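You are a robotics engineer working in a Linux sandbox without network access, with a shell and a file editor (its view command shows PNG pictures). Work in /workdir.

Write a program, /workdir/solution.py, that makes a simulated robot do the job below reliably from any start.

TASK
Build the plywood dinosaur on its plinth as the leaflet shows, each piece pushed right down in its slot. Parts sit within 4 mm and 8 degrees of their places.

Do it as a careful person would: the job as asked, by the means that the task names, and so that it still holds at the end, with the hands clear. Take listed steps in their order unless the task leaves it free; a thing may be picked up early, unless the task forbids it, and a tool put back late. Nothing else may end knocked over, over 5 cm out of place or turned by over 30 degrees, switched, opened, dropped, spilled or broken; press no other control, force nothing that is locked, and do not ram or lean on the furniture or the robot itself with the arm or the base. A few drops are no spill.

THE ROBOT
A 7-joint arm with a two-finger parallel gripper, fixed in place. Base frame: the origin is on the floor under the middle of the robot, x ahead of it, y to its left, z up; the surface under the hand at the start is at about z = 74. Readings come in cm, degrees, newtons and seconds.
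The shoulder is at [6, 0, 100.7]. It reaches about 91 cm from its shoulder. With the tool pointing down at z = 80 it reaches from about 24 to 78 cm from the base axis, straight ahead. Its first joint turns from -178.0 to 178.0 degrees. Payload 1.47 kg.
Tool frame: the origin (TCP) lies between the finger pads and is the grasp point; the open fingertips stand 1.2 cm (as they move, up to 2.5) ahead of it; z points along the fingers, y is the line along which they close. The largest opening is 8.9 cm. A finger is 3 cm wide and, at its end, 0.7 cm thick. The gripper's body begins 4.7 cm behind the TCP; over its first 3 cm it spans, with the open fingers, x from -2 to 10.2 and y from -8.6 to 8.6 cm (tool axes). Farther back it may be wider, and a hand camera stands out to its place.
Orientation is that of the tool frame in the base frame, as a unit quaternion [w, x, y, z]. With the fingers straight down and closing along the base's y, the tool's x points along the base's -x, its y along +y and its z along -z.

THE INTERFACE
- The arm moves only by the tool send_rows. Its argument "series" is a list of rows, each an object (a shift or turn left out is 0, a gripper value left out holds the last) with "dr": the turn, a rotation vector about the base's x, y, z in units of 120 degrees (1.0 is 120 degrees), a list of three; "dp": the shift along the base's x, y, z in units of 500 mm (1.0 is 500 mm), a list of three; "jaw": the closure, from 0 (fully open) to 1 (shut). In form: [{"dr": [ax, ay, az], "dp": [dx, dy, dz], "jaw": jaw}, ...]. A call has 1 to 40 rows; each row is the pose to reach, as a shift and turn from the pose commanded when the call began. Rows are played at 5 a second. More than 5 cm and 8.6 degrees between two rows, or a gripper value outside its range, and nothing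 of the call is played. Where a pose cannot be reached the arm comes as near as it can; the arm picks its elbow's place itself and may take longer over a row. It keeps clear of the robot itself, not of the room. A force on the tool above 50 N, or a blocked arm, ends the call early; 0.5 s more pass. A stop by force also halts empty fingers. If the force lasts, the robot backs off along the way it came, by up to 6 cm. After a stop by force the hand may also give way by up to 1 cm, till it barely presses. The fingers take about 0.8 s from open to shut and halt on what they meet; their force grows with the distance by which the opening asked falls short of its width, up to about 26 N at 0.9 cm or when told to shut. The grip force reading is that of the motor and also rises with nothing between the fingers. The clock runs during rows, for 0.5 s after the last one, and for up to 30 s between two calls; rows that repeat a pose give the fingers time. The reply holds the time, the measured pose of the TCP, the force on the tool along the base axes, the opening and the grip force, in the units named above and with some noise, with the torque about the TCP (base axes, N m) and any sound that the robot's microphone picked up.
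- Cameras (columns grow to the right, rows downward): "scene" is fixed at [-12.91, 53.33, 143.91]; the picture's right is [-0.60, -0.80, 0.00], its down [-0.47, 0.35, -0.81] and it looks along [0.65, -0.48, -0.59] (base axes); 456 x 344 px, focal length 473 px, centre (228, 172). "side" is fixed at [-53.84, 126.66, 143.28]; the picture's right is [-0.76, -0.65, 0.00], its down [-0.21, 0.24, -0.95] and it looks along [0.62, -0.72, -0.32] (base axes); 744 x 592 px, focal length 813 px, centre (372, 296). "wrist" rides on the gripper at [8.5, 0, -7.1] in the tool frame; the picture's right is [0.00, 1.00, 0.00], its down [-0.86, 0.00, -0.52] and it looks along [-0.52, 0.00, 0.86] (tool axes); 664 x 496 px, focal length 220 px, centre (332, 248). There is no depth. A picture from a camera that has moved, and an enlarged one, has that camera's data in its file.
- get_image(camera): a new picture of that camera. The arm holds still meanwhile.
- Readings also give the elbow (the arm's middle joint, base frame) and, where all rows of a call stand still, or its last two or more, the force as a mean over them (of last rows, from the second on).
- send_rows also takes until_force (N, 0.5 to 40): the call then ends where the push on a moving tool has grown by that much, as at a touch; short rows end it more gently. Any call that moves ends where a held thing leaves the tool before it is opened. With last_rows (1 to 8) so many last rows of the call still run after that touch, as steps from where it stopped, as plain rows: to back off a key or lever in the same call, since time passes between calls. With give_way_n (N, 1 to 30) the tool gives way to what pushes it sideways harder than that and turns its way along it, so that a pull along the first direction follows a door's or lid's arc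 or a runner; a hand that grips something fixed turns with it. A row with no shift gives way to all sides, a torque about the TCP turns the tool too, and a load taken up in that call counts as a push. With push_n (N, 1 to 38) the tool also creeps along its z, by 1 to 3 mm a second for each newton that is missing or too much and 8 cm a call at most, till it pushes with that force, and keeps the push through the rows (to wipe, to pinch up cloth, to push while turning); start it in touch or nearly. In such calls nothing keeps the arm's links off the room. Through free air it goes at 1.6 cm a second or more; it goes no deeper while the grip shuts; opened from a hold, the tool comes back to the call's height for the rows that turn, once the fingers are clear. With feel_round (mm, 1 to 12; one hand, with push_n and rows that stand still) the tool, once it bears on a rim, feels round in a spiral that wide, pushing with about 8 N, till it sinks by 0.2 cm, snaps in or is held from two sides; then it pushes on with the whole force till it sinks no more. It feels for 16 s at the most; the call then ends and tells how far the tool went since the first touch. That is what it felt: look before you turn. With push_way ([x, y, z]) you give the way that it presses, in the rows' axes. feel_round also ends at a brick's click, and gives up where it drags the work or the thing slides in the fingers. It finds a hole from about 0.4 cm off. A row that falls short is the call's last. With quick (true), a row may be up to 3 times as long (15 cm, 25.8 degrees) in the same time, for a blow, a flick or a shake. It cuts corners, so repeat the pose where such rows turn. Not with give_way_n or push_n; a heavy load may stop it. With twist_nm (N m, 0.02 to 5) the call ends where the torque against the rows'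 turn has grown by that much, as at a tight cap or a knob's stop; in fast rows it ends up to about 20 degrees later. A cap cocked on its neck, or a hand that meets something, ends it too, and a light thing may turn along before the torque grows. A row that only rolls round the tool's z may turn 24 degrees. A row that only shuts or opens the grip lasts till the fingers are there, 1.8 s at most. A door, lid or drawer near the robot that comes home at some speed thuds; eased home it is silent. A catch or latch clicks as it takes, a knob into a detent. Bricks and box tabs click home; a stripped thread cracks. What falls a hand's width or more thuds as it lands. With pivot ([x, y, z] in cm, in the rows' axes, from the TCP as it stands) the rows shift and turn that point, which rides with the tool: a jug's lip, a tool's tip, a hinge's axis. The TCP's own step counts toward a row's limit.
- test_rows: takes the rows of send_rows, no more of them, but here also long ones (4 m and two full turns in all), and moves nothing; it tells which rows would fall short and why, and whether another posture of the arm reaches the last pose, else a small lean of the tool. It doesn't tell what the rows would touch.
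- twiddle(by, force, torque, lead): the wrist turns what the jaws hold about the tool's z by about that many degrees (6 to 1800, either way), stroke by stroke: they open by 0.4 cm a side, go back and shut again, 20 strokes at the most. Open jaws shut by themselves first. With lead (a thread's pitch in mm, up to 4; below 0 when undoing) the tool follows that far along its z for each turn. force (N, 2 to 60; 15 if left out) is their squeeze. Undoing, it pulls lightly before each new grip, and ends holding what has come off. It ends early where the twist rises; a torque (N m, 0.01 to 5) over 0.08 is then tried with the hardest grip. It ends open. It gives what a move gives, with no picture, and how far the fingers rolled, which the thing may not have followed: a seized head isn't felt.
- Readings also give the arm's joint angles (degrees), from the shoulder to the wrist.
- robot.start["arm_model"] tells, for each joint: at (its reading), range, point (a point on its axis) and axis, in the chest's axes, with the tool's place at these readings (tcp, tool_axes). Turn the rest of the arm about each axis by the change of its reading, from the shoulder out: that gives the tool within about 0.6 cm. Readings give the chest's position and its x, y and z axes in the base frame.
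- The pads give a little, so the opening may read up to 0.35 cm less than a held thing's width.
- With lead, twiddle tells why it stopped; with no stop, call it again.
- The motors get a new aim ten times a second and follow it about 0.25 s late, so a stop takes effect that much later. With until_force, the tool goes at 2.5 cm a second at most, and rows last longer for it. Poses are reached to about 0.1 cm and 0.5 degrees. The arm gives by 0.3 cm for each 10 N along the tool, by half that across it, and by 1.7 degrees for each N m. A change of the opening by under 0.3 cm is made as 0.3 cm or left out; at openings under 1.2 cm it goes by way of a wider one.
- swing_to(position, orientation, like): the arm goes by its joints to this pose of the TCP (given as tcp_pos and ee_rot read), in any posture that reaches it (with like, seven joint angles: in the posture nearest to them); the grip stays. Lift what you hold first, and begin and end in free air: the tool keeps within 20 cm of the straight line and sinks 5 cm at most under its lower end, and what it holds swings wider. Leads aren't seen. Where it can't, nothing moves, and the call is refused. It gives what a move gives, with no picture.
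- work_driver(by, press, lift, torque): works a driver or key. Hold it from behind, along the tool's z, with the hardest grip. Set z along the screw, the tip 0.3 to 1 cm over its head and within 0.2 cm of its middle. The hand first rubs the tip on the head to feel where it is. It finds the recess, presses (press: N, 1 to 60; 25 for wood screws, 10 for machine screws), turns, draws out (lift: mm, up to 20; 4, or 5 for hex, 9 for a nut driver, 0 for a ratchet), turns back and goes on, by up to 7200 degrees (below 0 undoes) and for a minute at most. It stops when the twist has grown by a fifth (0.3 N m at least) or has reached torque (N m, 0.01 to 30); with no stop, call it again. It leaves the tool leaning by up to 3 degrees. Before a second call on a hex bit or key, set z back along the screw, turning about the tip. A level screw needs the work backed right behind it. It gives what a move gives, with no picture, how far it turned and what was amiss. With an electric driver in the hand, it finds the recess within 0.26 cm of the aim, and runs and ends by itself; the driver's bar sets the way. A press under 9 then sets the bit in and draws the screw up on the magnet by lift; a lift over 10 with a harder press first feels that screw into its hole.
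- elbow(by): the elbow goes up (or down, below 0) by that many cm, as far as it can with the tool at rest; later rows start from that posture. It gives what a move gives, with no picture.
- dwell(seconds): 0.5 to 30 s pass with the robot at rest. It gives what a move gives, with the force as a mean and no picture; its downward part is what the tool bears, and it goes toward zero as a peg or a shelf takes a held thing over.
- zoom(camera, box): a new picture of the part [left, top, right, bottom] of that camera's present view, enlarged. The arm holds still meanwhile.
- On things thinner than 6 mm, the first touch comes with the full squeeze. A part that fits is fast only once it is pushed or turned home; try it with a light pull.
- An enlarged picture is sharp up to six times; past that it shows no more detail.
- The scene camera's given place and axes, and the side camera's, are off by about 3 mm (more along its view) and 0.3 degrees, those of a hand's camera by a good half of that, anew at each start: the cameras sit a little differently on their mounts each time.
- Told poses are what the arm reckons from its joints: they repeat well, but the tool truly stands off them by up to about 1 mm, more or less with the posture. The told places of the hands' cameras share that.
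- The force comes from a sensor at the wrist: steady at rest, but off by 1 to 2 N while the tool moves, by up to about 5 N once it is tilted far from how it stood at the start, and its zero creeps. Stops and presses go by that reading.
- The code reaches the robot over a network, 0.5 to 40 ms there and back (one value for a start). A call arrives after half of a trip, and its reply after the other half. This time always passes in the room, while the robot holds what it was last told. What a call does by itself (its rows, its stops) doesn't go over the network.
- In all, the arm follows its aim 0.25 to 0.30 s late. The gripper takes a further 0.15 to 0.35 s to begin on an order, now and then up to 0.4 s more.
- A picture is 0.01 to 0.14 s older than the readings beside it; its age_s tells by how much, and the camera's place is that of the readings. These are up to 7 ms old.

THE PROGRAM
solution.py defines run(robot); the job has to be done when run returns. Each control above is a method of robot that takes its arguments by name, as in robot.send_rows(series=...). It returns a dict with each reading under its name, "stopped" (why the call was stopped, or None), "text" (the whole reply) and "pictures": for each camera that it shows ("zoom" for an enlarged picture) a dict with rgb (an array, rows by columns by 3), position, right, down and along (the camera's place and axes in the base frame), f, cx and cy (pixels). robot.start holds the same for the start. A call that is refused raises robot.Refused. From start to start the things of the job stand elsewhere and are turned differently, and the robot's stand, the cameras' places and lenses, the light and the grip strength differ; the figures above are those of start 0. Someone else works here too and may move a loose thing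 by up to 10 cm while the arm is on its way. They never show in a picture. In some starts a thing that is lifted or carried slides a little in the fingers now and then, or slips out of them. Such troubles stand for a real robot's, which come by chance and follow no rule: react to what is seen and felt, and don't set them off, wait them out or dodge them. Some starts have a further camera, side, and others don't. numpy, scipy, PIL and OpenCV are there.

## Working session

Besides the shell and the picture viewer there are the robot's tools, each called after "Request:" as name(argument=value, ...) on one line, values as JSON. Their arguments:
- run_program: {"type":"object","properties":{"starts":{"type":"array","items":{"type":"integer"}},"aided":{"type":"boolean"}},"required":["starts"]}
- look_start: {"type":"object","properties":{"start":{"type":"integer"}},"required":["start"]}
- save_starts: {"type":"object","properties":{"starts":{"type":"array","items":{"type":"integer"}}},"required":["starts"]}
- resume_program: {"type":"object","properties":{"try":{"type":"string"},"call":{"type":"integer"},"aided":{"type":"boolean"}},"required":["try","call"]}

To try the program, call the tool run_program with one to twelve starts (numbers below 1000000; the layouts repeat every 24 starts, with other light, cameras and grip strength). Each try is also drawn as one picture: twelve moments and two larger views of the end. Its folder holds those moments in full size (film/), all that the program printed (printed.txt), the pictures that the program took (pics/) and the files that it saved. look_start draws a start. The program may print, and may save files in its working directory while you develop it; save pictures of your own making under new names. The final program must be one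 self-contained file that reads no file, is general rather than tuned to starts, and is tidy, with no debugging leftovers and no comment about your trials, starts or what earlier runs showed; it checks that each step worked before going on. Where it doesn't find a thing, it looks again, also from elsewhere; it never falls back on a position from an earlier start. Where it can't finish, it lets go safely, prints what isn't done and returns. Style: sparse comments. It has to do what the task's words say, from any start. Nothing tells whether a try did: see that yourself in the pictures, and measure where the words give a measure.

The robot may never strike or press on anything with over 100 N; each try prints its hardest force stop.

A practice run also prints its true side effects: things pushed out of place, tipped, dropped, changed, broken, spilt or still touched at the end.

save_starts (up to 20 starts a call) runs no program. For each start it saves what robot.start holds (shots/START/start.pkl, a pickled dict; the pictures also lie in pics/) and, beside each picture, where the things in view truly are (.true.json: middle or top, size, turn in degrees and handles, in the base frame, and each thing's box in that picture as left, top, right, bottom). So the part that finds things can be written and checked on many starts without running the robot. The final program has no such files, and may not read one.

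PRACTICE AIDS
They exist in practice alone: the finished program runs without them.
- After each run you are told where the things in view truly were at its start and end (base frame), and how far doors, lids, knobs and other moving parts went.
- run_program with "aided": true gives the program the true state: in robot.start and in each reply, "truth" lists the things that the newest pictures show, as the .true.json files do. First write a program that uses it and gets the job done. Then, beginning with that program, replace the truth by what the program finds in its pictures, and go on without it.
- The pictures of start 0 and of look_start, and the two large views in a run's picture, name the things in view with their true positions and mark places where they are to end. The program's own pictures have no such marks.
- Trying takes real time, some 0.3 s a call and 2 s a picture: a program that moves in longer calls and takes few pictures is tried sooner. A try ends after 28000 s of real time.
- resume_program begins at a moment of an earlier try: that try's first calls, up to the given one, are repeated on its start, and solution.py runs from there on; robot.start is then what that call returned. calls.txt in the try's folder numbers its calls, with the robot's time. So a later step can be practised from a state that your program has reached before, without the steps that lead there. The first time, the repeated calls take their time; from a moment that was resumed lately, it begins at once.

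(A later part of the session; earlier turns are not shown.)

Request:
run_program(starts=[96,97,98,99,100,101,102,103,104,105,106,107], aided=true)

```text
start 96: the program ran to its end; ended at 785 s after 399 calls; force stops 0; side effects: none; picture: runs/031_start96/film.png
truly, at the start (base frame, cm): dinosaur plinth middle [53.1, -3.6, 75.0], turned -111.0 degrees; narrow leg piece middle [59.4, 34.3, 78.8], turned -108.0 degrees; wide leg piece middle [55.9, 23.3, 78.8], turned -108.0 degrees; backbone piece middle [30.5, -7.4, 79.4], turned -99.0 degrees; head piece middle [34.3, 21.7, 75.7], turned -84.0 degrees; small rib piece middle [46.8, 37.7, 78.3], turned -108.0 degrees; yellow back plate middle [44.9, -28.6, 77.1], turned -86.0 degrees; yellow back plate middle [50.9, -35.7, 77.1], turned -86.0 degrees; large rib piece middle [53.1, 36.0, 79.0], turned -108.0 degrees; orange back plate middle [45.4, -36.1, 77.7], turned -86.0 degrees; orange back plate middle [50.4, -28.2, 77.7], turned -86.0 degrees; large rib piece middle [49.6, 25.0, 79.0], turned -108.0 degrees; orange back plate middle [51.4, -43.2, 77.7], turned -86.0 degrees; orange back plate middle [56.4, -35.3, 77.7], turned -86.0 degrees; small rib piece middle [43.5, 27.2, 78.3], turned -108.0 degrees; yellow back plate middle [46.0, -43.6, 77.1], turned -86.0 degrees
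truly, at the end (base frame, cm): dinosaur plinth middle [53.1, -3.6, 75.0], turned -111.0 degrees; narrow leg piece middle [56.7, 5.7, 78.8], turned 159.0 degrees; wide leg piece middle [51.2, -8.2, 78.8], turned 159.0 degrees; backbone piece middle [52.3, -5.3, 84.3], turned -111.0 degrees; head piece middle [60.0, 14.1, 84.8], turned -111.0 degrees; small rib piece middle [55.8, 3.4, 84.8], turned 159.0 degrees; yellow back plate middle [48.6, -10.0, 89.3], turned 69.0 degrees; yellow back plate middle [57.5, 2.8, 88.2], turned 68.0 degrees; large rib piece middle [53.9, -1.3, 85.8], turned 159.0 degrees; orange back plate middle [55.6, -1.9, 90.5], turned 69.0 degrees; orange back plate middle [53.8, -6.6, 90.9], turned 68.0 degrees; large rib piece middle [52.1, -5.9, 86.2], turned 158.0 degrees; orange back plate middle [52.3, -0.6, 90.5], turned -112.0 degrees; orange back plate middle [50.4, -5.3, 90.9], turned 68.0 degrees; small rib piece middle [50.3, -10.6, 85.9], turned 159.0 degrees; yellow back plate middle [54.1, 4.1, 88.2], turned 68.0 degrees
The dinosaur is built.

start 97: the program ran to its end; ended at 834 s after 405 calls; force stops 0; side effects: none; picture: runs/031_start97/film.png
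truly, at the start (base frame, cm): dinosaur plinth middle [40.7, 45.9, 75.0], turned -62.0 degrees; narrow leg piece middle [20.8, 81.6, 78.8], turned -46.0 degrees; wide leg piece middle [28.8, 73.4, 78.8], turned -46.0 degrees; backbone piece middle [30.9, 29.9, 79.4], turned -47.0 degrees; head piece middle [18.5, 54.9, 75.7], turned -125.0 degrees; small rib piece middle [11.8, 72.3, 78.3], turned -46.0 degrees; yellow back plate middle [53.4, 24.6, 77.1], turned -61.0 degrees; yellow back plate middle [61.8, 20.8, 77.1], turned -61.0 degrees; large rib piece middle [16.2, 77.0, 79.0], turned -46.0 degrees; orange back plate middle [57.0, 18.1, 77.7], turned -61.0 degrees; orange back plate middle [58.1, 27.3, 77.7], turned -61.0 degrees; large rib piece middle [24.3, 68.6, 79.0], turned -46.0 degrees; orange back plate middle [65.5, 14.3, 77.7], turned -61.0 degrees; orange back plate middle [66.6, 23.5, 77.7], turned -61.0 degrees; small rib piece middle [19.4, 64.3, 78.3], turned -46.0 degrees; yellow back plate middle [60.7, 11.6, 77.1], turned -61.0 degrees
truly, at the end (base frame, cm): dinosaur plinth middle [40.7, 45.9, 75.0], turned -62.0 degrees; narrow leg piece middle [36.0, 54.7, 78.8], turned -152.0 degrees; wide leg piece middle [43.1, 41.5, 78.8], turned -152.0 degrees; backbone piece middle [41.6, 44.2, 84.3], turned -62.0 degrees; head piece middle [31.8, 62.7, 84.8], turned -62.0 degrees; small rib piece middle [37.2, 52.5, 84.8], turned -152.0 degrees; yellow back plate middle [45.9, 40.1, 89.3], turned 118.0 degrees; yellow back plate middle [38.8, 53.4, 88.2], turned 117.0 degrees; large rib piece middle [41.9, 43.7, 86.2], turned -151.0 degrees; orange back plate middle [41.1, 49.0, 90.5], turned 118.0 degrees; orange back plate middle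 [43.5, 44.6, 90.9], turned 119.0 degrees; large rib piece middle [39.5, 48.1, 85.8], turned -151.0 degrees; orange back plate middle [37.9, 47.2, 90.5], turned 119.0 degrees; orange back plate middle [40.3, 42.8, 90.9], turned 119.0 degrees; small rib piece middle [44.2, 39.3, 85.9], turned -152.0 degrees; yellow back plate middle [35.6, 51.7, 88.2], turned 118.0 degrees
The dinosaur is built.

start 98: the program ran to its end; ended at 786 s after 399 calls; force stops 0; side effects: none; picture: runs/031_start98/film.png
truly, at the start (base frame, cm): dinosaur plinth middle [46.2, 35.3, 75.0], turned -48.0 degrees; narrow leg piece middle [23.1, 64.7, 78.8], turned -38.0 degrees; wide leg piece middle [32.1, 57.6, 78.8], turned -38.0 degrees; backbone piece middle [30.5, 19.4, 79.4], turned -42.0 degrees; head piece middle [11.3, 47.3, 75.7], turned 76.0 degrees; small rib piece middle [15.4, 54.2, 78.3], turned -38.0 degrees; yellow back plate middle [59.5, 14.1, 77.1], turned -50.0 degrees; yellow back plate middle [68.6, 11.8, 77.1], turned -50.0 degrees; large rib piece middle [19.2, 59.5, 79.0], turned -38.0 degrees; orange back plate middle [64.3, 8.3, 77.7], turned -50.0 degrees; orange back plate middle [63.8, 17.6, 77.7], turned -50.0 degrees; large rib piece middle [28.3, 52.3, 79.0], turned -38.0 degrees; orange back plate middle [73.3, 6.1, 77.7], turned -50.0 degrees; orange back plate middle [72.8, 15.3, 77.7], turned -50.0 degrees; small rib piece middle [24.0, 47.4, 78.3], turned -38.0 degrees; yellow back plate middle [69.1, 2.5, 77.1], turned -50.0 degrees
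truly, at the end (base frame, cm): dinosaur plinth middle [46.2, 35.3, 75.0], turned -48.0 degrees; narrow leg piece middle [39.5, 42.8, 78.8], turned -138.0 degrees; wide leg piece middle [49.6, 31.6, 78.8], turned -138.0 degrees; backbone piece middle [47.5, 33.9, 84.3], turned -48.0 degrees; head piece middle [33.4, 49.4, 84.8], turned -48.0 degrees; small rib piece middle [41.2, 40.9, 84.8], turned -138.0 degrees; yellow back plate middle [49.9, 28.6, 89.3], turned -48.0 degrees; yellow back plate middle [42.5, 42.1, 88.2], turned 132.0 degrees; large rib piece middle [44.5, 37.2, 85.8], turned -137.0 degrees; orange back plate middle [45.8, 38.4, 90.5], turned 133.0 degrees; orange back plate middle [49.2, 34.7, 90.9], turned -48.0 degrees; large rib piece middle [47.9, 33.5, 86.2], turned -138.0 degrees; orange back plate middle [43.2, 35.9, 90.5], turned 133.0 degrees; orange back plate middle [46.5, 32.3, 90.9], turned -48.0 degrees; small rib piece middle [51.2, 29.8, 85.9], turned -138.0 degrees; yellow back plate middle [39.9, 39.7, 88.2], turned 132.0 degrees
The dinosaur is built.

start 99: the program ran to its end; ended at 802 s after 406 calls; force stops 0; side effects: none; picture: runs/031_start99/film.png
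truly, at the start (base frame, cm): dinosaur plinth middle [50.6, 37.2, 75.0], turned 143.0 degrees; narrow leg piece middle [29.8, 71.0, 78.8], turned -43.0 degrees; wide leg piece middle [38.3, 63.2, 78.8], turned -43.0 degrees; backbone piece middle [36.8, 30.1, 79.4], turned -46.0 degrees; head piece middle [18.7, 36.1, 75.7], turned -73.0 degrees; small rib piece middle [21.4, 61.1, 78.3], turned -43.0 degrees; yellow back plate middle [58.8, 16.2, 77.1], turned -53.0 degrees; yellow back plate middle [67.7, 13.6, 77.1], turned -53.0 degrees; large rib piece middle [25.6, 66.0, 79.0], turned -43.0 degrees; orange back plate middle [63.4, 10.2, 77.7], turned -53.0 degrees; orange back plate middle [63.2, 19.5, 77.7], turned -53.0 degrees; large rib piece middle [34.1, 58.2, 79.0], turned -43.0 degrees; orange back plate middle [72.3, 7.6, 77.7], turned -53.0 degrees; orange back plate middle [72.1, 16.9, 77.7], turned -53.0 degrees; small rib piece middle [29.5, 53.6, 78.3], turned -43.0 degrees; yellow back plate middle [67.9, 4.3, 77.1], turned -53.0 degrees
truly, at the end (base frame, cm): dinosaur plinth middle [50.6, 37.2, 75.0], turned 143.0 degrees; narrow leg piece middle [58.6, 31.2, 78.8], turned -127.0 degrees; wide leg piece middle [46.6, 40.2, 78.8], turned -127.0 degrees; backbone piece middle [49.1, 38.4, 84.3], turned 143.0 degrees; head piece middle [65.7, 25.7, 84.8], turned 143.0 degrees; small rib piece middle [56.6, 32.7, 84.8], turned -127.0 degrees; yellow back plate middle [45.7, 43.2, 89.3], turned -37.0 degrees; yellow back plate middle [55.5, 31.2, 88.2], turned -37.0 degrees; large rib piece middle [52.6, 35.7, 85.8], turned -127.0 degrees; orange back plate middle [51.5, 34.2, 90.5], turned -37.0 degrees; orange back plate middle [47.5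, 37.3, 90.9], turned -37.0 degrees; large rib piece middle [48.6, 38.7, 86.2], turned -127.0 degrees; orange back plate middle [53.7, 37.2, 90.5], turned -36.0 degrees; orange back plate middle [49.7, 40.2, 90.9], turned -37.0 degrees; small rib piece middle [44.6, 41.7, 85.9], turned -127.0 degrees; yellow back plate middle [57.6, 34.1, 88.2], turned -37.0 degrees
The dinosaur is built.

start 100: the program ran to its end; ended at 825 s after 385 calls; force stops 0; side effects: none; picture: runs/031_start100/film.png
truly, at the start (base frame, cm): dinosaur plinth middle [34.1, 50.2, 75.0], turned 114.0 degrees; narrow leg piece middle [12.2, 79.0, 78.8], turned -43.0 degrees; wide leg piece middle [20.6, 71.1, 78.8], turned -43.0 degrees; backbone piece middle [22.5, 28.9, 79.4], turned -39.0 degrees; head piece middle [4.5, 49.4, 75.7], turned -51.0 degrees; small rib piece middle [3.6, 69.2, 78.3], turned -43.0 degrees; yellow back plate middle [45.8, 26.8, 77.1], turned -51.0 degrees; yellow back plate middle [54.8, 24.4, 77.1], turned -51.0 degrees; large rib piece middle [7.9, 74.1, 79.0], turned -43.0 degrees; orange back plate middle [50.5, 21.0, 77.7], turned -51.0 degrees; orange back plate middle [50.1, 30.3, 77.7], turned -51.0 degrees; large rib piece middle [16.3, 66.2, 79.0], turned -43.0 degrees; orange back plate middle [59.5, 18.5, 77.7], turned -51.0 degrees; orange back plate middle [59.1, 27.8, 77.7], turned -51.0 degrees; small rib piece middle [11.7, 61.6, 78.3], turned -43.0 degrees; yellow back plate middle [55.2, 15.1, 77.1], turned -51.0 degrees
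truly, at the end (base frame, cm): dinosaur plinth middle [33.9, 50.1, 75.0], turned 114.0 degrees; narrow leg piece middle [37.9, 41.0, 78.8], turned -156.0 degrees; wide leg piece middle [31.8, 54.7, 78.8], turned -156.0 degrees; backbone piece middle [33.1, 51.9, 84.3], turned 114.0 degrees; head piece middle [41.6, 32.8, 84.8], turned 114.0 degrees; small rib piece middle [36.9, 43.3, 84.8], turned -156.0 degrees; yellow back plate middle [32.4, 57.7, 89.3], turned 113.0 degrees; yellow back plate middle [35.3, 42.6, 88.2], turned 115.0 degrees; large rib piece middle [32.8, 52.4, 86.2], turned -156.0 degrees; orange back plate middle [33.2, 47.1, 90.5], turned 114.0 degrees; orange back plate middle [31.2, 51.7, 90.9], turned 114.0 degrees; large rib piece middle [34.9, 47.8, 85.8], turned -156.0 degrees; orange back plate middle [36.5, 48.6, 90.5], turned 115.0 degrees; orange back plate middle [34.5, 53.2, 90.9], turned 114.0 degrees; small rib piece middle [30.8, 57.0, 85.9], turned -156.0 degrees; yellow back plate middle [38.6, 44.1, 88.2], turned 114.0 degrees
The dinosaur is built.

start 101: the program ran to its end; ended at 640 s after 329 calls; force stops 0; side effects: none; picture: runs/031_start101/film.png
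truly, at the start (base frame, cm): dinosaur plinth middle [46.8, 42.5, 75.0], turned 148.0 degrees; narrow leg piece middle [17.2, 76.4, 78.8], turned -49.0 degrees; wide leg piece middle [24.7, 67.7, 78.8], turned -49.0 degrees; backbone piece middle [31.6, 28.3, 79.4], turned -61.0 degrees; head piece middle [9.7, 53.1, 75.7], turned -96.0 degrees; small rib piece middle [7.7, 67.6, 78.3], turned -49.0 degrees; yellow back plate middle [60.0, 11.5, 77.1], turned -19.0 degrees; yellow back plate middle [68.8, 14.3, 77.1], turned -19.0 degrees; large rib piece middle [12.4, 72.0, 79.0], turned -49.0 degrees; orange back plate middle [67.1, 9.1, 77.7], turned -19.0 degrees; orange back plate middle [61.7, 16.7, 77.7], turned -19.0 degrees; large rib piece middle [20.0, 63.3, 79.0], turned -49.0 degrees; orange back plate middle [75.9, 11.9, 77.7], turned -19.0 degrees; orange back plate middle [70.6, 19.5, 77.7], turned -19.0 degrees; small rib piece middle [14.9, 59.2, 78.3], turned -49.0 degrees; yellow back plate middle [74.2, 6.7, 77.1], turned -19.0 degrees
truly, at the end (base frame, cm): dinosaur plinth middle [46.8, 42.5, 75.0], turned 148.0 degrees; narrow leg piece middle [55.2, 37.2, 78.8], turned -122.0 degrees; wide leg piece middle [42.5, 45.2, 78.8], turned -122.0 degrees; backbone piece middle [45.1, 43.5, 84.3], turned 148.0 degrees; head piece middle [62.8, 32.3, 84.8], turned 148.0 degrees; small rib piece middle [53.1, 38.5, 84.8], turned -119.0 degrees; yellow back plate middle [52.3, 36.8, 88.2], turned -30.0 degrees; yellow back plate middle [68.8, 14.3, 77.1], turned -18.0 degrees; large rib piece middle [44.6, 43.8, 86.2], turned -126.0 degrees; orange back plate middle [52.5, 36.7, 91.2], turned -8.0 degrees; orange back plate middle [46.7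, 39.0, 76.3], turned -79.0 degrees; large rib piece middle [50.2, 39.9, 88.0], turned -142.0 degrees; orange back plate middle [75.9, 11.9, 77.7], turned -18.0 degrees; orange back plate middle [70.5, 19.5, 77.7], turned -18.0 degrees; small rib piece middle [40.4, 46.5, 85.9], turned -122.0 degrees; yellow back plate middle [54.0, 40.0, 88.3], turned -31.0 degrees
Not finished: the orange plate could not be lined up with its slot.
Still to be fitted: orange plate, orange plate, orange plate, yellow plate, yellow plate, tail spikes, tail spikes

start 102: the program ran to its end; ended at 837 s after 407 calls; force stops 0; side effects: none; picture: runs/031_start102/film.png
truly, at the start (base frame, cm): dinosaur plinth middle [54.3, -0.2, 75.0], turned -97.0 degrees; narrow leg piece middle [63.0, 35.4, 78.8], turned -87.0 degrees; wide leg piece middle [63.6, 23.9, 78.8], turned -87.0 degrees; backbone piece middle [35.9, -12.6, 79.4], turned -104.0 degrees; head piece middle [38.8, 19.1, 75.7], turned 130.0 degrees; small rib piece middle [50.0, 34.1, 78.3], turned -87.0 degrees; yellow back plate middle [49.9, -28.6, 77.1], turned -104.0 degrees; yellow back plate middle [53.4, -37.2, 77.1], turned -104.0 degrees; large rib piece middle [56.5, 34.8, 79.0], turned -87.0 degrees; orange back plate middle [48.1, -35.9, 77.7], turned -104.0 degrees; orange back plate middle [55.2, -30.0, 77.7], turned -104.0 degrees; large rib piece middle [57.2, 23.2, 79.0], turned -87.0 degrees; orange back plate middle [51.6, -44.5, 77.7], turned -104.0 degrees; orange back plate middle [58.7, -38.6, 77.7], turned -104.0 degrees; small rib piece middle [50.7, 23.2, 78.3], turned -87.0 degrees; yellow back plate middle [46.2, -43.2, 77.1], turned -104.0 degrees
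truly, at the end (base frame, cm): dinosaur plinth middle [54.3, -0.2, 75.0], turned -97.0 degrees; narrow leg piece middle [55.5, 9.8, 78.8], turned 173.0 degrees; wide leg piece middle [53.8, -5.2, 78.8], turned 174.0 degrees; backbone piece middle [54.1, -2.1, 84.3], turned -97.0 degrees; head piece middle [56.5, 18.7, 84.8], turned -97.0 degrees; small rib piece middle [55.2, 7.3, 84.8], turned 174.0 degrees; yellow back plate middle [51.7, -7.4, 89.3], turned -97.0 degrees; yellow back plate middle [57.0, 7.1, 88.2], turned 84.0 degrees; large rib piece middle [54.6, 2.3, 85.8], turned 174.0 degrees; orange back plate middle [56.4, 2.1, 90.5], turned 83.0 degrees; orange back plate middle [55.8, -2.9, 90.9], turned 83.0 degrees; large rib piece middle [54.0, -2.7, 86.2], turned 173.0 degrees; orange back plate middle [52.8, 2.5, 90.5], turned 84.0 degrees; orange back plate middle [52.3, -2.5, 90.9], turned 83.0 degrees; small rib piece middle [53.5, -7.6, 85.9], turned 173.0 degrees; yellow back plate middle [53.4, 7.5, 88.2], turned 84.0 degrees
The dinosaur is built.

start 103: the program ran to its end; ended at 760 s after 381 calls; force stops 0; side effects: none; picture: runs/031_start103/film.png
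truly, at the start (base frame, cm): dinosaur plinth middle [42.4, 38.9, 75.0], turned -45.0 degrees; narrow leg piece middle [23.9, 72.4, 78.8], turned -55.0 degrees; wide leg piece middle [30.6, 63.0, 78.8], turned -55.0 degrees; backbone piece middle [26.8, 30.2, 79.4], turned -35.0 degrees; head piece middle [4.8, 45.5, 75.7], turned 110.0 degrees; small rib piece middle [13.6, 64.5, 78.3], turned -55.0 degrees; yellow back plate middle [53.0, 17.7, 77.1], turned -57.0 degrees; yellow back plate middle [61.7, 14.3, 77.1], turned -57.0 degrees; large rib piece middle [18.7, 68.5, 79.0], turned -55.0 degrees; orange back plate middle [57.1, 11.4, 77.7], turned -57.0 degrees; orange back plate middle [57.6, 20.6, 77.7], turned -57.0 degrees; large rib piece middle [25.5, 59.0, 79.0], turned -55.0 degrees; orange back plate middle [65.7, 8.0, 77.7], turned -57.0 degrees; orange back plate middle [66.3, 17.3, 77.7], turned -57.0 degrees; small rib piece middle [20.0, 55.5, 78.3], turned -55.0 degrees; yellow back plate middle [61.1, 5.0, 77.1], turned -57.0 degrees
truly, at the end (base frame, cm): dinosaur plinth middle [42.4, 38.9, 75.0], turned -45.0 degrees; narrow leg piece middle [35.3, 45.9, 78.8], turned -135.0 degrees; wide leg piece middle [46.0, 35.3, 78.8], turned -135.0 degrees; backbone piece middle [43.8, 37.5, 84.3], turned -45.0 degrees; head piece middle [28.9, 52.2, 84.8], turned -45.0 degrees; small rib piece middle [37.1, 44.1, 84.8], turned -135.0 degrees; yellow back plate middle [46.5, 32.3, 89.3], turned -46.0 degrees; yellow back plate middle [38.4, 45.4, 88.2], turned 134.0 degrees; large rib piece middle [40.6, 40.6, 85.8], turned -134.0 degrees; orange back plate middle [41.9, 41.9, 90.5], turned 136.0 degrees; orange back plate middle [45.5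, 38.4, 90.9], turned -45.0 degrees; large rib piece middle [44.2, 37.1, 86.2], turned -135.0 degrees; orange back plate middle [39.4, 39.3, 90.5], turned 136.0 degrees; orange back plate middle [42.9, 35.8, 90.9], turned -45.0 degrees; small rib piece middle [47.8, 33.6, 85.9], turned -135.0 degrees; yellow back plate middle [35.8, 42.9, 88.2], turned 136.0 degrees
The dinosaur is built.

start 104: the program ran to its end; ended at 769 s after 375 calls; force stops 0; side effects: none; picture: runs/031_start104/film.png
truly, at the start (base frame, cm): dinosaur plinth middle [35.5, 43.5, 75.0], turned -48.0 degrees; narrow leg piece middle [12.9, 79.0, 78.8], turned -39.0 degrees; wide leg piece middle [21.9, 71.8, 78.8], turned -39.0 degrees; backbone piece middle [26.0, 27.9, 79.4], turned -40.0 degrees; head piece middle [6.7, 49.8, 75.7], turned -153.0 degrees; small rib piece middle [5.2, 68.5, 78.3], turned -39.0 degrees; yellow back plate middle [48.0, 15.6, 77.1], turned -24.0 degrees; yellow back plate middle [57.1, 17.5, 77.1], turned -24.0 degrees; large rib piece middle [9.0, 73.8, 79.0], turned -39.0 degrees; orange back plate middle [54.8, 12.5, 77.7], turned -24.0 degrees; orange back plate middle [50.2, 20.6, 77.7], turned -24.0 degrees; large rib piece middle [18.0, 66.6, 79.0], turned -39.0 degrees; orange back plate middle [63.9, 14.5, 77.7], turned -24.0 degrees; orange back plate middle [59.3, 22.6, 77.7], turned -24.0 degrees; small rib piece middle [13.8, 61.7, 78.3], turned -39.0 degrees; yellow back plate middle [61.7, 9.5, 77.1], turned -24.0 degrees
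truly, at the end (base frame, cm): dinosaur plinth middle [35.5, 43.5, 75.0], turned -48.0 degrees; narrow leg piece middle [28.8, 51.0, 78.8], turned -138.0 degrees; wide leg piece middle [38.9, 39.8, 78.8], turned -138.0 degrees; backbone piece middle [36.8, 42.1, 84.3], turned -48.0 degrees; head piece middle [22.8, 57.6, 84.8], turned -48.0 degrees; small rib piece middle [30.5, 49.1, 84.8], turned -138.0 degrees; yellow back plate middle [39.2, 36.8, 89.3], turned 133.0 degrees; yellow back plate middle [31.8, 50.3, 88.2], turned 132.0 degrees; large rib piece middle [37.2, 41.7, 86.2], turned -136.0 degrees; orange back plate middle [35.2, 46.6, 90.5], turned 132.0 degrees; orange back plate middle [38.5, 43.0, 90.9], turned 132.0 degrees; large rib piece middle [33.8, 45.4, 85.8], turned -138.0 degrees; orange back plate middle [32.5, 44.2, 90.5], turned 132.0 degrees; orange back plate middle [35.9, 40.5, 90.9], turned 134.0 degrees; small rib piece middle [40.5, 38.0, 85.9], turned -137.0 degrees; yellow back plate middle [29.1, 47.9, 88.2], turned 132.0 degrees
Not finished: the small rib does not sit right.
Still to be fitted:

start 105: the program ran to its end; ended at 782 s after 386 calls; force stops 0; side effects: none; picture: runs/031_start105/film.png
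truly, at the start (base frame, cm): dinosaur plinth middle [53.8, 1.9, 75.0], turned -92.0 degrees; narrow leg piece middle [57.2, 38.0, 78.8], turned -83.0 degrees; wide leg piece middle [58.5, 26.5, 78.8], turned -83.0 degrees; backbone piece middle [34.3, 3.9, 79.4], turned -82.0 degrees; head piece middle [31.0, 29.6, 75.7], turned -153.0 degrees; small rib piece middle [44.4, 36.0, 78.3], turned -83.0 degrees; yellow back plate middle [41.7, -23.7, 77.1], turned -88.0 degrees; yellow back plate middle [47.5, -30.9, 77.1], turned -88.0 degrees; large rib piece middle [50.8, 37.0, 79.0], turned -83.0 degrees; orange back plate middle [42.0, -31.2, 77.7], turned -88.0 degrees; orange back plate middle [47.2, -23.5, 77.7], turned -88.0 degrees; large rib piece middle [52.1, 25.5, 79.0], turned -83.0 degrees; orange back plate middle [47.9, -38.4, 77.7], turned -88.0 degrees; orange back plate middle [53.0, -30.7, 77.7], turned -88.0 degrees; small rib piece middle [45.6, 25.1, 78.3], turned -83.0 degrees; yellow back plate middle [42.4, -38.7, 77.1], turned -88.0 degrees
truly, at the end (base frame, cm): dinosaur plinth middle [53.8, 1.9, 75.0], turned -92.0 degrees; narrow leg piece middle [54.2, 11.9, 78.8], turned 178.0 degrees; wide leg piece middle [53.6, -3.1, 78.8], turned 178.0 degrees; backbone piece middle [53.7, 0.0, 84.3], turned -92.0 degrees; head piece middle [54.5, 20.9, 84.8], turned -92.0 degrees; small rib piece middle [54.1, 9.4, 84.8], turned 178.0 degrees; yellow back plate middle [51.7, -5.6, 89.3], turned -92.0 degrees; yellow back plate middle [55.9, 9.3, 88.2], turned 88.0 degrees; large rib piece middle [53.9, 4.4, 85.8], turned 178.0 degrees; orange back plate middle [55.7, 4.3, 90.5], turned 88.0 degrees; orange back plate middle [55.5,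 -0.6, 90.9], turned 88.0 degrees; large rib piece middle [53.7, -0.6, 86.2], turned 178.0 degrees; orange back plate middle [52.1, 4.5, 90.5], turned 88.0 degrees; orange back plate middle [51.9, -0.6, 90.9], turned 88.0 degrees; small rib piece middle [53.5, -5.6, 85.9], turned 178.0 degrees; yellow back plate middle [52.3, 9.4, 88.2], turned 88.0 degrees
The dinosaur is built.

start 106: the program ran to its end; ended at 772 s after 375 calls; force stops 0; side effects: none; picture: runs/031_start106/film.png
truly, at the start (base frame, cm): dinosaur plinth middle [48.5, 27.2, 75.0], turned 129.0 degrees; narrow leg piece middle [30.9, 65.7, 78.8], turned -45.0 degrees; wide leg piece middle [38.9, 57.5, 78.8], turned -45.0 degrees; backbone piece middle [42.1, 12.4, 79.4], turned -46.0 degrees; head piece middle [25.1, 36.6, 75.7], turned 82.0 degrees; small rib piece middle [22.0, 56.2, 78.3], turned -45.0 degrees; yellow back plate middle [60.6, 8.0, 77.1], turned -58.0 degrees; yellow back plate middle [69.3, 4.6, 77.1], turned -58.0 degrees; large rib piece middle [26.4, 61.0, 79.0], turned -45.0 degrees; orange back plate middle [64.7, 1.7, 77.7], turned -58.0 degrees; orange back plate middle [65.3, 11.0, 77.7], turned -58.0 degrees; large rib piece middle [34.5, 52.8, 79.0], turned -45.0 degrees; orange back plate middle [73.3, -1.7, 77.7], turned -58.0 degrees; orange back plate middle [73.9, 7.6, 77.7], turned -58.0 degrees; small rib piece middle [29.7, 48.4, 78.3], turned -45.0 degrees; yellow back plate middle [68.7, -4.7, 77.1], turned -58.0 degrees
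truly, at the end (base frame, cm): dinosaur plinth middle [48.5, 27.2, 75.0], turned 129.0 degrees; narrow leg piece middle [54.8, 19.4, 78.8], turned -141.0 degrees; wide leg piece middle [45.4, 31.1, 78.8], turned -141.0 degrees; backbone piece middle [47.3, 28.7, 84.3], turned 129.0 degrees; head piece middle [60.4, 12.4, 84.8], turned 129.0 degrees; small rib piece middle [53.2, 21.3, 84.8], turned -141.0 degrees; yellow back plate middle [42.4, 31.9, 89.3], turned 129.0 degrees; yellow back plate middle [51.8, 20.2, 88.2], turned -52.0 degrees; large rib piece middle [50.1, 25.2, 85.8], turned -141.0 degrees; orange back plate middle [48.7, 24.1, 90.5], turned -51.0 degrees; orange back plate middle [45.5, 28.0, 90.9], turned -51.0 degrees; large rib piece middle [46.9, 29.1, 86.2], turned -141.0 degrees; orange back plate middle [51.5, 26.4, 90.5], turned -51.0 degrees; orange back plate middle [48.3, 30.3, 90.9], turned -51.0 degrees; small rib piece middle [43.8, 33.0, 85.9], turned -141.0 degrees; yellow back plate middle [54.7, 22.5, 88.2], turned -51.0 degrees
The dinosaur is built.

start 107: the program ran to its end; ended at 745 s after 385 calls; force stops 0; side effects: none; picture: runs/031_start107/film.png
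truly, at the start (base frame, cm): dinosaur plinth middle [46.1, 42.3, 75.0], turned -19.0 degrees; narrow leg piece middle [23.1, 74.5, 78.8], turned -37.0 degrees; wide leg piece middle [32.3, 67.6, 78.8], turned -37.0 degrees; backbone piece middle [32.3, 27.8, 79.4], turned -37.0 degrees; head piece middle [12.8, 46.5, 75.7], turned 174.0 degrees; small rib piece middle [15.7, 63.8, 78.3], turned -37.0 degrees; yellow back plate middle [54.5, 12.9, 77.1], turned -49.0 degrees; yellow back plate middle [63.6, 10.9, 77.1], turned -49.0 degrees; large rib piece middle [19.3, 69.2, 79.0], turned -37.0 degrees; orange back plate middle [59.4, 7.3, 77.7], turned -49.0 degrees; orange back plate middle [58.7, 16.5, 77.7], turned -49.0 degrees; large rib piece middle [28.6, 62.2, 79.0], turned -37.0 degrees; orange back plate middle [68.5, 5.2, 77.7], turned -49.0 degrees; orange back plate middle [67.8, 14.5, 77.7], turned -49.0 degrees; small rib piece middle [24.4, 57.2, 78.3], turned -37.0 degrees; yellow back plate middle [64.4, 1.6, 77.1], turned -49.0 degrees
truly, at the end (base frame, cm): dinosaur plinth middle [46.1, 42.3, 75.0], turned -19.0 degrees; narrow leg piece middle [36.6, 45.5, 78.8], turned -109.0 degrees; wide leg piece middle [50.8, 40.7, 78.8], turned -109.0 degrees; backbone piece middle [47.9, 41.7, 84.3], turned -19.0 degrees; head piece middle [28.1, 48.4, 84.8], turned -19.0 degrees; small rib piece middle [39.0, 44.7, 84.8], turned -108.0 degrees; yellow back plate middle [52.6, 38.1, 89.3], turned -18.0 degrees; yellow back plate middle [39.5, 46.4, 88.2], turned -17.0 degrees; large rib piece middle [43.7, 43.1, 85.8], turned -109.0 degrees; orange back plate middle [44.3, 44.8, 90.5], turned -19.0 degrees; orange back plate middle [49.0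, 43.1, 90.9], turned -19.0 degrees; large rib piece middle [48.4, 41.4, 86.2], turned -109.0 degrees; orange back plate middle [43.1, 41.3, 90.5], turned -19.0 degrees; orange back plate middle [47.9, 39.7, 90.9], turned -19.0 degrees; small rib piece middle [53.2, 39.9, 85.9], turned -108.0 degrees; yellow back plate middle [38.4, 43.0, 88.2], turned -19.0 degrees
The dinosaur is built.
```

```bash
cd /workdir && python3 sm.py 031 | cut -c1-1500; cat v/t11.out
```

```text
== 031_start100 steps 20 calls   385 real 1139
1.widel hold[-0.4, 0.0, -0.2, 0.1] low[0.25, 0.81, 0.24, 0.65, 0.86, 0.85, 0.95, 0.84] #004; 1.widel hold[0.3, -0.1, 0.1, -0.0] #005; 1.widel w0.14@1.00 F1.8; 1.widel w0.20@0.65 F-0.7; 2.narrl w0.14@1.01 F5.7; 2.narrl w0.20@0.70 F0.1; 3.fernf hold[0.3, -0.0, -0.0, 0.4] #013; 3.fernf w0.14@0.75 F0.2; 4.backb hold[0.3, -0.0, -0.0, 0.2] #017; 11.yellp hold[0.3, -0.0, -0.0, 0.1] #045; 12.oranp hold[0.3, -0.0, -0.0, 0.3] #049; 13.oranp hold[0.3, -0.0, -0.1, 0.2] #053; 14.oranp hold[0.3, -0.0, -0.0, -0.2] #057; 15.oranp hold[0.4, -0.0, 0.0, -0.1] #061; 18.tails w0.14@0.66 F0.3; 19.tails hold[0.4, 0.1, 0.0, 0.0] #077; 19.tails w0.14@1.57 F0.1
== 031_start101 steps 13 calls   329 real 832
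1.widel w0.14@0.74 F-0.7; 4.backb hold[-0.3, 0.0, -0.4, 3.4] #016; 
  13.oranp SLIP; FOUND 0.78 z17.0 slope88 #54; 13.oranp SCOOP 0 2.3; 13.oranp low[0.81, 0.88, 0.64, 0.79, 0.35, 0.43, 0.56, 0.54] #056; 13.oranp RELOCATED plinth [057]; 13.oranp low[0.82, 0.87, 0.62, 0.8, 0.38, 0.44, 0.53, 0.53] #058; 13.oranp RELOCATED plinth [059]; 13.oranp hold[0.1, -0.0, -0.5, 1.2] low[0.8, 0.85, 0.61, 0.81, 0.37, 0.43, 0.52, 0.54] #060; 13.oranp RELOCATED plinth [061]; 13.oranp hold[-0.1, 0.0, -0.4, -1.9] low[0.77, 0.8, 0.57, 0.82, 0.39, 0.42, 0.53, 0.54] #062; 13.oranp RELOCATED plinth [063]; 13.oranp hold[0.1, -0.0, -0.0, 2.0] low[0.8, 0.85, 0.63, 0.81, 0.39, 0.43, 0.54, 0.53] #064; 13.oranp RELOCATED plinth [065]; 13.oranp hold[-0.2, -0.0, -0.3, -2.0] low[0.83, 0.82, 0.62, 0.82, 0.4, 0.42, 0.54, 0.54] #066; 13.oranp RELOCATED plinth [067]; 13.oranp low[0.82, 0.82, 0.62, 0.82, 0.41, 0.44, 0.57, 0.54] #068; 13.oranp RELOCATED plinth [069]; 13.oranp hold[-0.1, -0.0, 0.0, 3.5] low[0.53, 0.84, 0.64, 0.83, 0.4, 0.43, 0.56, 0.54] #070; 13.oranp RELOCATED plinth [071]; 13.oranp TROUBLE the orange plate could not be lined up with its slot
== 031_start102 steps 20 calls   407 real 1072
1.widel best shift 3.5 ['rib rack'] [-4.13 -0.68 0. ]; 1.widel slid [-4.07 -0.69 0.01] [ 2.9 -0.3 -0.3]; 1.widel w0.14@0.73 F-0.2; 3.fernf hold[0.0, 0.0, -0.5, -1.1] #014; 3.fernf w0.14@0.70 F0.0; 5.headh piece[-0.2, -0.2, 0.0, -0.0, -0.0, 0.2] low[0.05, 0.1, 0.05, 0.04, 0.05, 0.1, 0.05, 0.04] #022; 5.headh RELOCATED head [023]; 5.headh best shift 5.1 ['plate rack'] [-3.98 1.28 0. ]; 5.headh slid [-3.9 1.21 0.05] [ 2.7 -0.6 0.7]; 5.headh root[-0.0, -0.0, 0.0, -1.4] #026; 10.yellp hold[-0.2, -0.0, -0.3, 0.1] #047; 11.yellp hold[-0.1, 0.0, -0.3, 0.8] #051; 13.oranp w0.14@0.50 F0.0; 16.yellp root[-0.3, 0.1, 0.0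, -0.1] #071; 18.tails hold[0.0, -0.1, -0.5, 0.1] #079; 20.finaf chk narrow leg [0.04, 0.17]0.54; 20.finaf chk small rib [0.03, 0.21]0.51
== 031_start103 steps 20 calls   381 real 1041
1.widel best shift 3.4 ['rib rack'] [-2.3 -3.49 0. ]; 1.widel slid [-2.37 -3.43 0.05] [1.5 3.3 1. ]; 1.widel hold[0.0, -0.1, -1.3, -0.2] #006; 11.yellp hold[-0.0, 0.1, -0.1, -4.6] #047; 11.yellp hold[0.0, -0.0, -0.7, 5.2] #048; 12.oranp hold[0.2, 0.1, -0.3, -0.1] #053; 20.finaf chk wide leg [0.01, 0.16]0.52; 20.finaf chk narrow leg [0.03, 0.2]0.51; 20.finaf chk small rib [0.01, 0.31]0.49; 20.finaf chk small rib [0.01, 0.37]0.41; 20.finaf chk yellow plate [0.02, 0.59]0.54; 20.finaf chk yellow plate [0.03, 0.27]0.54; 20.finaf chk tail spikes [0.03, 0.29]0.49
== 031_start104 steps 20 calls   375 real 989
1.widel best shift 4.4 ['rib rack'] [-3.02 -2.94 0. ]; 1.widel slid [-2.99 -2.93 0.03] [1.6 2.4 0.1]; 2.narrl low[0.54, 0.94, 0.21, 0.88, 0.14, 0.83, 0.85, 0.81] #010; 2.narrl w0.14@0.68 F0.2; 15.oranp hold[-0.3, -0.0, -0.0, 0.1] #062; 20.finaf chk wide leg [0.06, 0.77]0.49; 20.finaf chk narrow leg [0.05, 0.25]0.45; 20.finaf chk small rib [0.02, 0.3]0.54; 20.finaf chk small rib [0.03, 0.48]0.44; 20.finaf chk yellow plate [0.01, 0.23]0.54; 20.finaf chk yellow plate [0.03, 0.27]0.53; 20.finaf chk yellow plate [0.01, 0.11]0.51; 20.finaf AMISS ['small rib'] [081]; 20.finaf MEND small rib False (0.025960854425523292, 0.4838486792245831); 20.finaf TROUBLE the small rib does not sit right
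== 031_start105 steps 20 calls   386 real 1035
2.narrl w0.14@0.72 F-0.4; 3.fernf w0.14@0.74 F0.5; 4.backb w0.14@2.57 F-0.1; 4.backb w0.14@1.46 F7.3; 4.backb w0.20@1.45 F7.5; 4.backb w0.28@1.15 F-0.1; 10.yellp hold[0.1, 0.1, 0.0, -3.3] #040; 10.yellp hold[-0.0, -0.0, 0.0, 3.3] #041; 12.oranp piece[-0.2, -0.0, -0.1, 0.1, -0.4, -0.2] #051; 14.oranp hold[0.1, 0.0, -0.1, -2.9] #058; 14.oranp hold[-0.0, 0.0, 0.0, 2.1] #059; 20.finaf chk narrow leg [0.02, 0.24]0.47; 20.finaf chk small rib [0.02, 0.21]0.52; 20.finaf chk small rib [0.03, 0.36]0.46
== 031_start106 steps 20 calls   375 real 981
1.widel best shift 6.0 ['plate rack'] [-0.36 -4.2 0. ]; 1.widel slid [-0.37 -4.02 0.12] [0.5 3.2 1.8]; 1.widel best shift 5.3 [] None; 1.widel w0.14@0.81 F0.2; 10.yellp piece[0.3, -0.0, -0.0, -0.1, 0.5, 0.1] #041; 20.finaf chk narrow leg [0.02, 0.05]0.48
== 031_start107 steps 20 calls   385 real 973
1.widel best shift 3.8 ['rib rack'] [-2.26 -3.41 -0. ]; 1.widel slid [-2.19 -3.34 0. ] [2. 2.4 0.2]; 1.widel w0.14@0.75 F-0.1; 3.fernf w0.14@0.78 F0.3; 6.smalr w0.14@0.90 F-0.2; 11.yellp hold[-0.1, 0.1, -0.0, -2.3] #046; 20.finaf chk wide leg [0.01, 0.07]0.54; 20.finaf chk fern [0.01, 1.14]0.55; 20.finaf chk small rib [0.02, 0.26]0.48; 20.finaf chk orange plate [0.03, 0.29]0.53; 20.finaf chk yellow plate [0.03, 0.33]0.54
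== 031_start96 steps 20 calls   399 real 996
1.widel hold[0.1, -0.2, -0.3, -0.2] #004; 2.narrl hold[0.1, -0.1, -0.2, -2.1] #008; 2.narrl w0.14@0.85 F-0.1; 3.fernf w0.14@0.75 F-0.3; 11.yellp hold[0.2, -0.0, -0.6, 0.4] #045; 12.oranp play 27 {} None off [ 1.49 -29.07 0.01] F [ 0. 0.5 -0.2] w 0.0 stopped in row 12: the held thing left the tool; the commanded pose is now the measured one; 
  12.oranp SLIP; FOUND 0.72 z4.6 slope90 #51; 12.oranp SCOOP 0 2.3; 20.finaf chk narrow leg [0.03, 0.23]0.51
== 031_start97 steps 20 calls   405 real 1126
1.widel best shift 6.0 ['head', 'rib rack'] [-0.81 -4.12 0. ]; 1.widel slid [-0.76 -4.08 0.01] [-0.1 0. -0.1]; 1.widel slid [-0.77 -4.03 0.06] [0.8 3.9 1. ]; 2.narrl hold[0.1, -0.1, -0.0, -5.0] #012; 4.backb hold[0.0, 0.1, -0.2, 3.2] #021; 4.backb w0.14@1.06 F-0.1; 5.headh hold[-0.1, 0.1, -0.2, -3.2] #026; 8.largr hold[-0.1, -0.1, -0.0, -3.8] #039; 13.oranp hold[0.1, -0.1, -0.4, 0.2] #060; 15.oranp w0.14@0.46 F-0.1; 17.yellp hold[0.2, -0.0, -0.3, -0.8] #076; 19.tails hold[0.1, 0.1, -0.1, -2.1] #084; 20.finaf chk wide leg [0.05, 0.28]0.49; 20.finaf chk narrow leg [0.03, 0.18]0.50; 20.finaf chk small rib [0.01, 0.11]0.48
== 031_start98 steps 20 calls   399 real 992
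1.widel best shift 4.0 ['head', 'rib rack'] [-1.23 -4.04 0. ]; 1.widel slid [-1.23 -4.04 -0.01] [ 0.5 -0.2 0.8]; 1.widel slid [-1.23 -3.95 0.06] [0.5 3.5 2.3]; 1.widel best shift 3.8 ['plate rack'] [-2.62 -3.32 0. ]; 1.widel slid [-2.56 -3.34 0.06] [1.9 1.7 1. ]; 13.oranp w0.14@0.43 F-0.4
== 031_start99 steps 20 calls   406 real 1114
1.widel best shift 3.8 ['rib rack'] [-1.5 -3.93 0. ]; 1.widel slid [-1.46 -3.86 0.06] [1.5 3.1 1.1]; 1.widel best shift 5.5 ['plate rack'] [-1.23 -4.04 0. ]; 1.widel slid [-1.25 -3.98 0.08] [1. 3. 1.4]; 4.backb w0.14@1.03 F0.0; 5.headh root[-0.3, 0.2, 0.0, 0.7] piece[-0.3, 0.2, 0.0, -0.0, -0.0, 0.7] low[0.05, 0.04, 0.05, 0.08, 0.05, 0.04, 0.05, 0.08] #023; 5.headh RELOCATED head [024]; 8.largr hold[-0.0, 0.2, -0.1, 4.8] #038; 9.smalr piece[0.4, -0.0, 0.0, 0.1, -0.1, 1.9] #042; 10.yellp piece[0.3, -0.0, -0.0, -0.3, 0.4, 0.1] #046; 11.yellp hold[-0.0, -0.1, -0.4, 0.1] #051; 12.oranp w0.14@0.48 F5.0; 14.oranp hold[-0.0, -0.1, -0.6, -0.4] #063; 20.finaf chk narrow leg [0.03, 0.13]0.51; 20.finaf chk fern [0.03, 0.21]0.54
0 wide leg r61 slope 16 C3.9 w3.6 l0 t5 | 1 fern r62 slope 90 S1.2 a0 t1 | 2 backbone r39 slope 76 S2.1 a0 C15.3 w1.8 l42 t3 | 3 head r60 slope 90 S1.2 a0 C6.1 w6.7 l42 t1 | 5 yellow plate r61 slope  0 OVER C2.9 w4.5 l0 t4 | 6 orange plate r54 slope 90 S10.1 a0 t0 | 7 tail spikes r57 slope 19 C6.7 w6.7 l0 t2 | 8 wide leg r48 slope  0 C4.0 w3.6 l0 t4 | 9 fern r50 slope  0 C5.4 w5.1 l0 t3 | 10 backbone r36 slope 16 C9.9 w6.6 l22 t5 | 11 head r34 slope 90 S1.2 a0 t0 | 12 small rib r56 slope  0 OVER C5.7 w8.0 l0 t4 | 13 large rib r59 slope 90 S0.6 a0 t1 | 14 yellow plate r59 slope  0 C3.2 w3.4 l0 t3 | 15 orange plate r64 slope  0 C3.0 w4.1 l0 t10 | 16 tail spikes r72 slope 90 ANY 0.9 t1 | 17 yellow plate r54 slope 90 S3.0 a0 t1 | 18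 orange plate r58 slope 90 C8.0 w4.2 l42 t5 | 19 tail spikes r66 slope  0 OVER C8.8 w3.6 l0 t18 | 20 narrow leg r44 slope 16 ANY inf t54 | 21 backbone r44 slope 18 C9.8 w6.6 l22 t28 | 22 head r48 slope 90 S1.2 a0 t1 | 23 large rib r57 slope 90 S0.7 a0 C8.9 w4.4 l42 t6 | 24 yellow plate r59 slope  0 C3.1 w4.5 l0 t10 | 25 orange plate r58 slope  1 C2.8 w5.6 l0 t8 | 26 tail spikes r57 slope  0 OVER C7.4 w5.4 l0 t10 | 27 narrow leg r57 slope 64 OVER S1.7 a0 t2 | 28 backbone r39 slope  8 OVER C11.0 w6.6 l22 t5 | 29 head r41 slope 90 S1.2 a0 t0 | 30 yellow plate r50 slope 90 S1.0 a0 t0 | 31 orange plate r57 slope 90 ANY 0.6 t0 | 32 tail spikes r51 slope 18 C7.3 w5.4 l0 t3 | 33 backbone r43 slope  7 C8.9 w8.0 l0 t4 | 34 head r56 slope 90 S1.2 a0 t0 | 36 large rib r71 slope  0 C8.7 w4.7 l22 t5 | 37 yellow plate r63 slope 90 S1.0 a0 t0 | 38 orange plate r63 slope  0 OVER C2.9 w4.1 l0 t6 | 39 wide leg r71 slope 82 S0.8 a0 t0 | 40 narrow leg r57 slope 90 S0.7 a0 C9.6 w7.2 l42 t1 | 41 backbone r44 slope 13 OVER C11.5 w6.6 l22 t4 | 42 head r54 slope  0 C2.8 w6.7 l0 t2 | 43 small rib r46 slope 13 C3.5 w8.0 l0 t3 | 44 large rib r63 slope 38 OVER C4.9 w4.5 l22 t4 | 46 orange plate r52 slope 90 S0.7 a0 t0 | 47 small rib r46 slope 20 ANY inf t9 | 48 large rib r48 slope 16 OVER ANY inf t7 | 49 yellow plate r54 slope 90 S1.9 a0 t0 | 50 orange plate r52 slope 62 OVER S9.6 a0 C9.4 w4.0 l42 t1 | 51 tail spikes r60 slope  0 C7.2 w5.4 l0 t2 | 52 small rib r45 slope 90 ANY 0.7 t0 | 53 large rib r45 slope 17 OVER C7.7 w4.5 l0 t3 | 54 yellow plate r53 slope 90 ANY inf t1 | 55 orange plate r56 slope 89 OVER ANY inf t1 | 56 tail spikes r62 slope 90 S3.4 a0 C10.5 w5.4 l42 t1 | 57 fern r68 slope 26 ANY inf t4 | 58 fern r71 slope 23 C9.8 w5.4 l22 t1 | 59 narrow leg r79 slope 90 ANY 1.0 t0 | 60 wide leg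 r77 slope  0 OVER ANY inf t7 | 
```

```bash
cd /workdir && grep -n "" runs/031_start101/log.txt | sed -n '/SLIPPED/,+45p' | cut -c1-260; grep -B8 SLIPPED runs/031_start101/log.txt | cut -c1-250; cat ov.py; python3 ov.py 031_start101 54 55 56
```

```text
359:  243 SLIPPED [48.18 39.72 97.51] 0.0 
360:  244 play 6 {} 2.6 off [-0.07 -0.08 -0.08] F [ 0.1 -0.2  0. ] w 2.59 None 
361:  248 play 14 {} 2.6 off [0.06 0.11 0.01] F [-0.2 -0.1  0.1] w 2.59 None 
362:  250 play 13 {} 2.6 off [-0.02 -0.07  0.1 ] F [-0.3 -0.1  0. ] w 2.59 None 
363:  251   hunted 0.60 [48.82 38.92 90.96] [-0.54 -0.84 -0.03] [053]
364:  252 play 2 {} 2.6 off [ 0.05 -0.01 -0.04] F [-0.1 -0.1  0. ] w 2.59 None 
365:  256 play 14 {} 2.6 off [-0.04  0.   -0.01] F [ 0.1  0.3 -0.2] w 2.59 None 
366:  258 play 14 {} 2.6 off [0.07 0.03 0.01] F [0.1 0.  0. ] w 2.59 None 
367:  259   FOUND 0.78 [48.81 38.93 90.97] [-0.55 -0.84 -0.03] [054]
368:  259 rescue 1.0744506221737127 None 
369:  259 SCOOP orange plate 0 2.3 [ 0. -0. -1.] [ 58.29  40.09  96.39 106.99  -2.   -22.74   0.  ] 
370:  260 play 26 {} 2.2 off [-0.04 -0.02 -0.06] F [-1.1 -0.8 -0.2] w 2.2 None 
371:  261 play 4 {'until_force': 4.0} None off [-0.02  0.    0.09] F [-0.9 -0.8  0. ] w 2.2 None 
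372:  263   either [0.86] 
373:  263   spot [ 0.06 -0.03  0.01  0.01  0.04  0.83] [0.89 0.82 0.45 0.67 0.89 0.82 0.45 0.67] [055]
374:  264 play 5 {'until_force': 3} None off [ 0.02  0.01 -0.02] F [-1.5 -0.9 -0.2] w 2.2 None 
375:  265 play 8 {'until_force': 2} None off [-0.01 -0.   -0.01] F [-0.8 -0.9 -0.3] w 2.2 None 
376:  266 play 16 {'until_force': 3} None off [-0.05 -0.02  0.01] F [-1.  -0.8  0.1] w 2.2 None 
377:  267 play 1 {} 0 off [-0.05 -0.03  0.01] F [-1.2 -0.8 -0.1] w 0.61 None 
378:  268 play 2 {} None off [-0.05 -0.03  0.01] F [-0.9 -1.2 -0.2] w 0.61 None 
379:  269 play 4 {} None off [0.   0.03 0.  ] F [-1.3 -0.9 -0.5] w 0.61 None 
380:  270 play 27 {} None off [0.02 0.05 0.03] F [ 0.2  0.1 -0.2] w 0.61 None 
381:  271 play 6 {'until_force': 4.0} None off [-0.01 -0.04 -0.07] F [0.  0.2 0.3] w 0.61 None 
382:  273   either [0.84] 
383:  273   fit hold [ 0.04 -0.04 -0.07  0.36 -1.57  0.1 ] root [-0.02 -0.01  0.01 -0.03] piece [0. 0. 0. 0. 0. 0.] [0.81 0.88 0.64 0.79 0.35 0.43 0.56 0.54] [056]
384:  274 play 22 {} None off [-0.02 -0.    0.05] F [-0.1  0.1 -0.1] w 0.61 None 
385:  276   candidate plinth [46.85 42.39] 147.6161234634074 [0.55 0.53] 
386:  276   candidate plinth [47.   42.23] -33.322146415812846 [0.38 0.35] 
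387:  276   candidate plinth [44.36 42.18] -70.42249068769723 [0.19 0.18] 
388:  276   candidate plinth [43.33 38.66] 115.2938564405049 [0.16 0.24] 
389:  276   candidate plinth [48.58 46.47] -5.79084649591036 [0.2  0.23] 
390:  276 RELOCATED plinth [057]
391:  277 play 20 {} None off [ 0.    0.   -0.06] F [-0.2  0.1 -0.2] w 0.61 None 
392:  278 play 6 {'until_force': 4.0} None off [-0.01 -0.03  0.04] F [-0.1  0.   0.3] w 0.61 None 
393:  280   either [0.86] 
394:  280   fit hold [-0.04  0.01  0.01  0.06 -0.23  0.04] root [ 0.04 -0.01  0.02  0.12] piece [0. 0. 0. 0. 0. 0.] [0.82 0.87 0.62 0.8  0.38 0.44 0.53 0.53] [058]
395:  281 play 22 {} None off [0.01 0.03 0.04] F [ 0.1 -0.1  0. ] w 0.61 None 
396:  283   candidate plinth [46.87 42.38] 147.65333026463676 [0.54 0.53] 
397:  283   candidate plinth [47.1  42.22] -32.723601017462755 [0.39 0.35] 
398:  283   candidate plinth [44.31 42.6 ] -69.7216624617494 [0.18 0.17] 
399:  283   candidate plinth [43.32 38.68] 116.46360336571097 [0.15 0.24] 
400:  283   candidate plinth [34.55 50.36] 145.32755699931852 [0.22 0.29] 
401:  283 RELOCATED plinth [059]
402:  284 play 20 {} None off [ 0.02 -0.01 -0.02] F [-0.2  0.   0. ] w 0.61 None 
403:  285 play 6 {'until_force': 4.0} None off [-0.   -0.03 -0.05] F [-0.2 -0.1  0.6] w 0.61 None 
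404:  287   either [0.84] 
  235 play 16 {'until_force': 4.0} None off [0.01 0.02 0.03] F [-0.5  0.   0.1] w 2.59 None 
  237   fit hold [0. 0. 0. 0. 0. 0.] root [-0.02 -0.03 -0.01  0.05] piece [-0.01 -0.   -0.01 -0.05  0.09  0.09] [0.93 0.78 0.8  0.86 0.94 0.88 0.77 0.88] [052]
  238 play 1 {} None off [-0.02 -0.03  0.02] F [-0.2 -0.2  0. ] w 2.59 None 
  239 play 8 {'until_force': 4} None off [-0.03  0.08 -0.09] F [-0.3 -0.3 -0.1] w 2.59 None 
  240 play 1 {} 0 off [-0.06  0.05 -0.02] F [-0.4  0.2  0.2] w 0.61 None 
  241 play 4 {} None off [-0.05  0.06  0.03] F [-0.1 -0.2  0. ] w 0.61 None 
  242 play 14 {} None off [-0.06  0.09  0.03] F [-0.4 -0.1 -0.2] w 0.61 None 
  243 play 6 {'until_force': 4.0} None off [ 0.07 -0.03  0.65] F [0.  0.1 0.1] w 0.0 stopped in row 5: the held thing left the tool; the commanded pose is now the measured one 
  243 SLIPPED [48.18 39.72 97.51] 0.0 
import sys,glob,cv2,numpy as np
d=glob.glob('/workdir/runs/%s*'%sys.argv[1])[0]
ims=[cv2.imread('%s/o%03d.jpg'%(d,int(n))) for n in sys.argv[2:]]
w=max(i.shape[1] for i in ims)
cv2.imwrite('/workdir/v/a.png',np.vstack([np.pad(i,((0,0),(0,w-i.shape[1]),(0,0))) for i in ims]))
```

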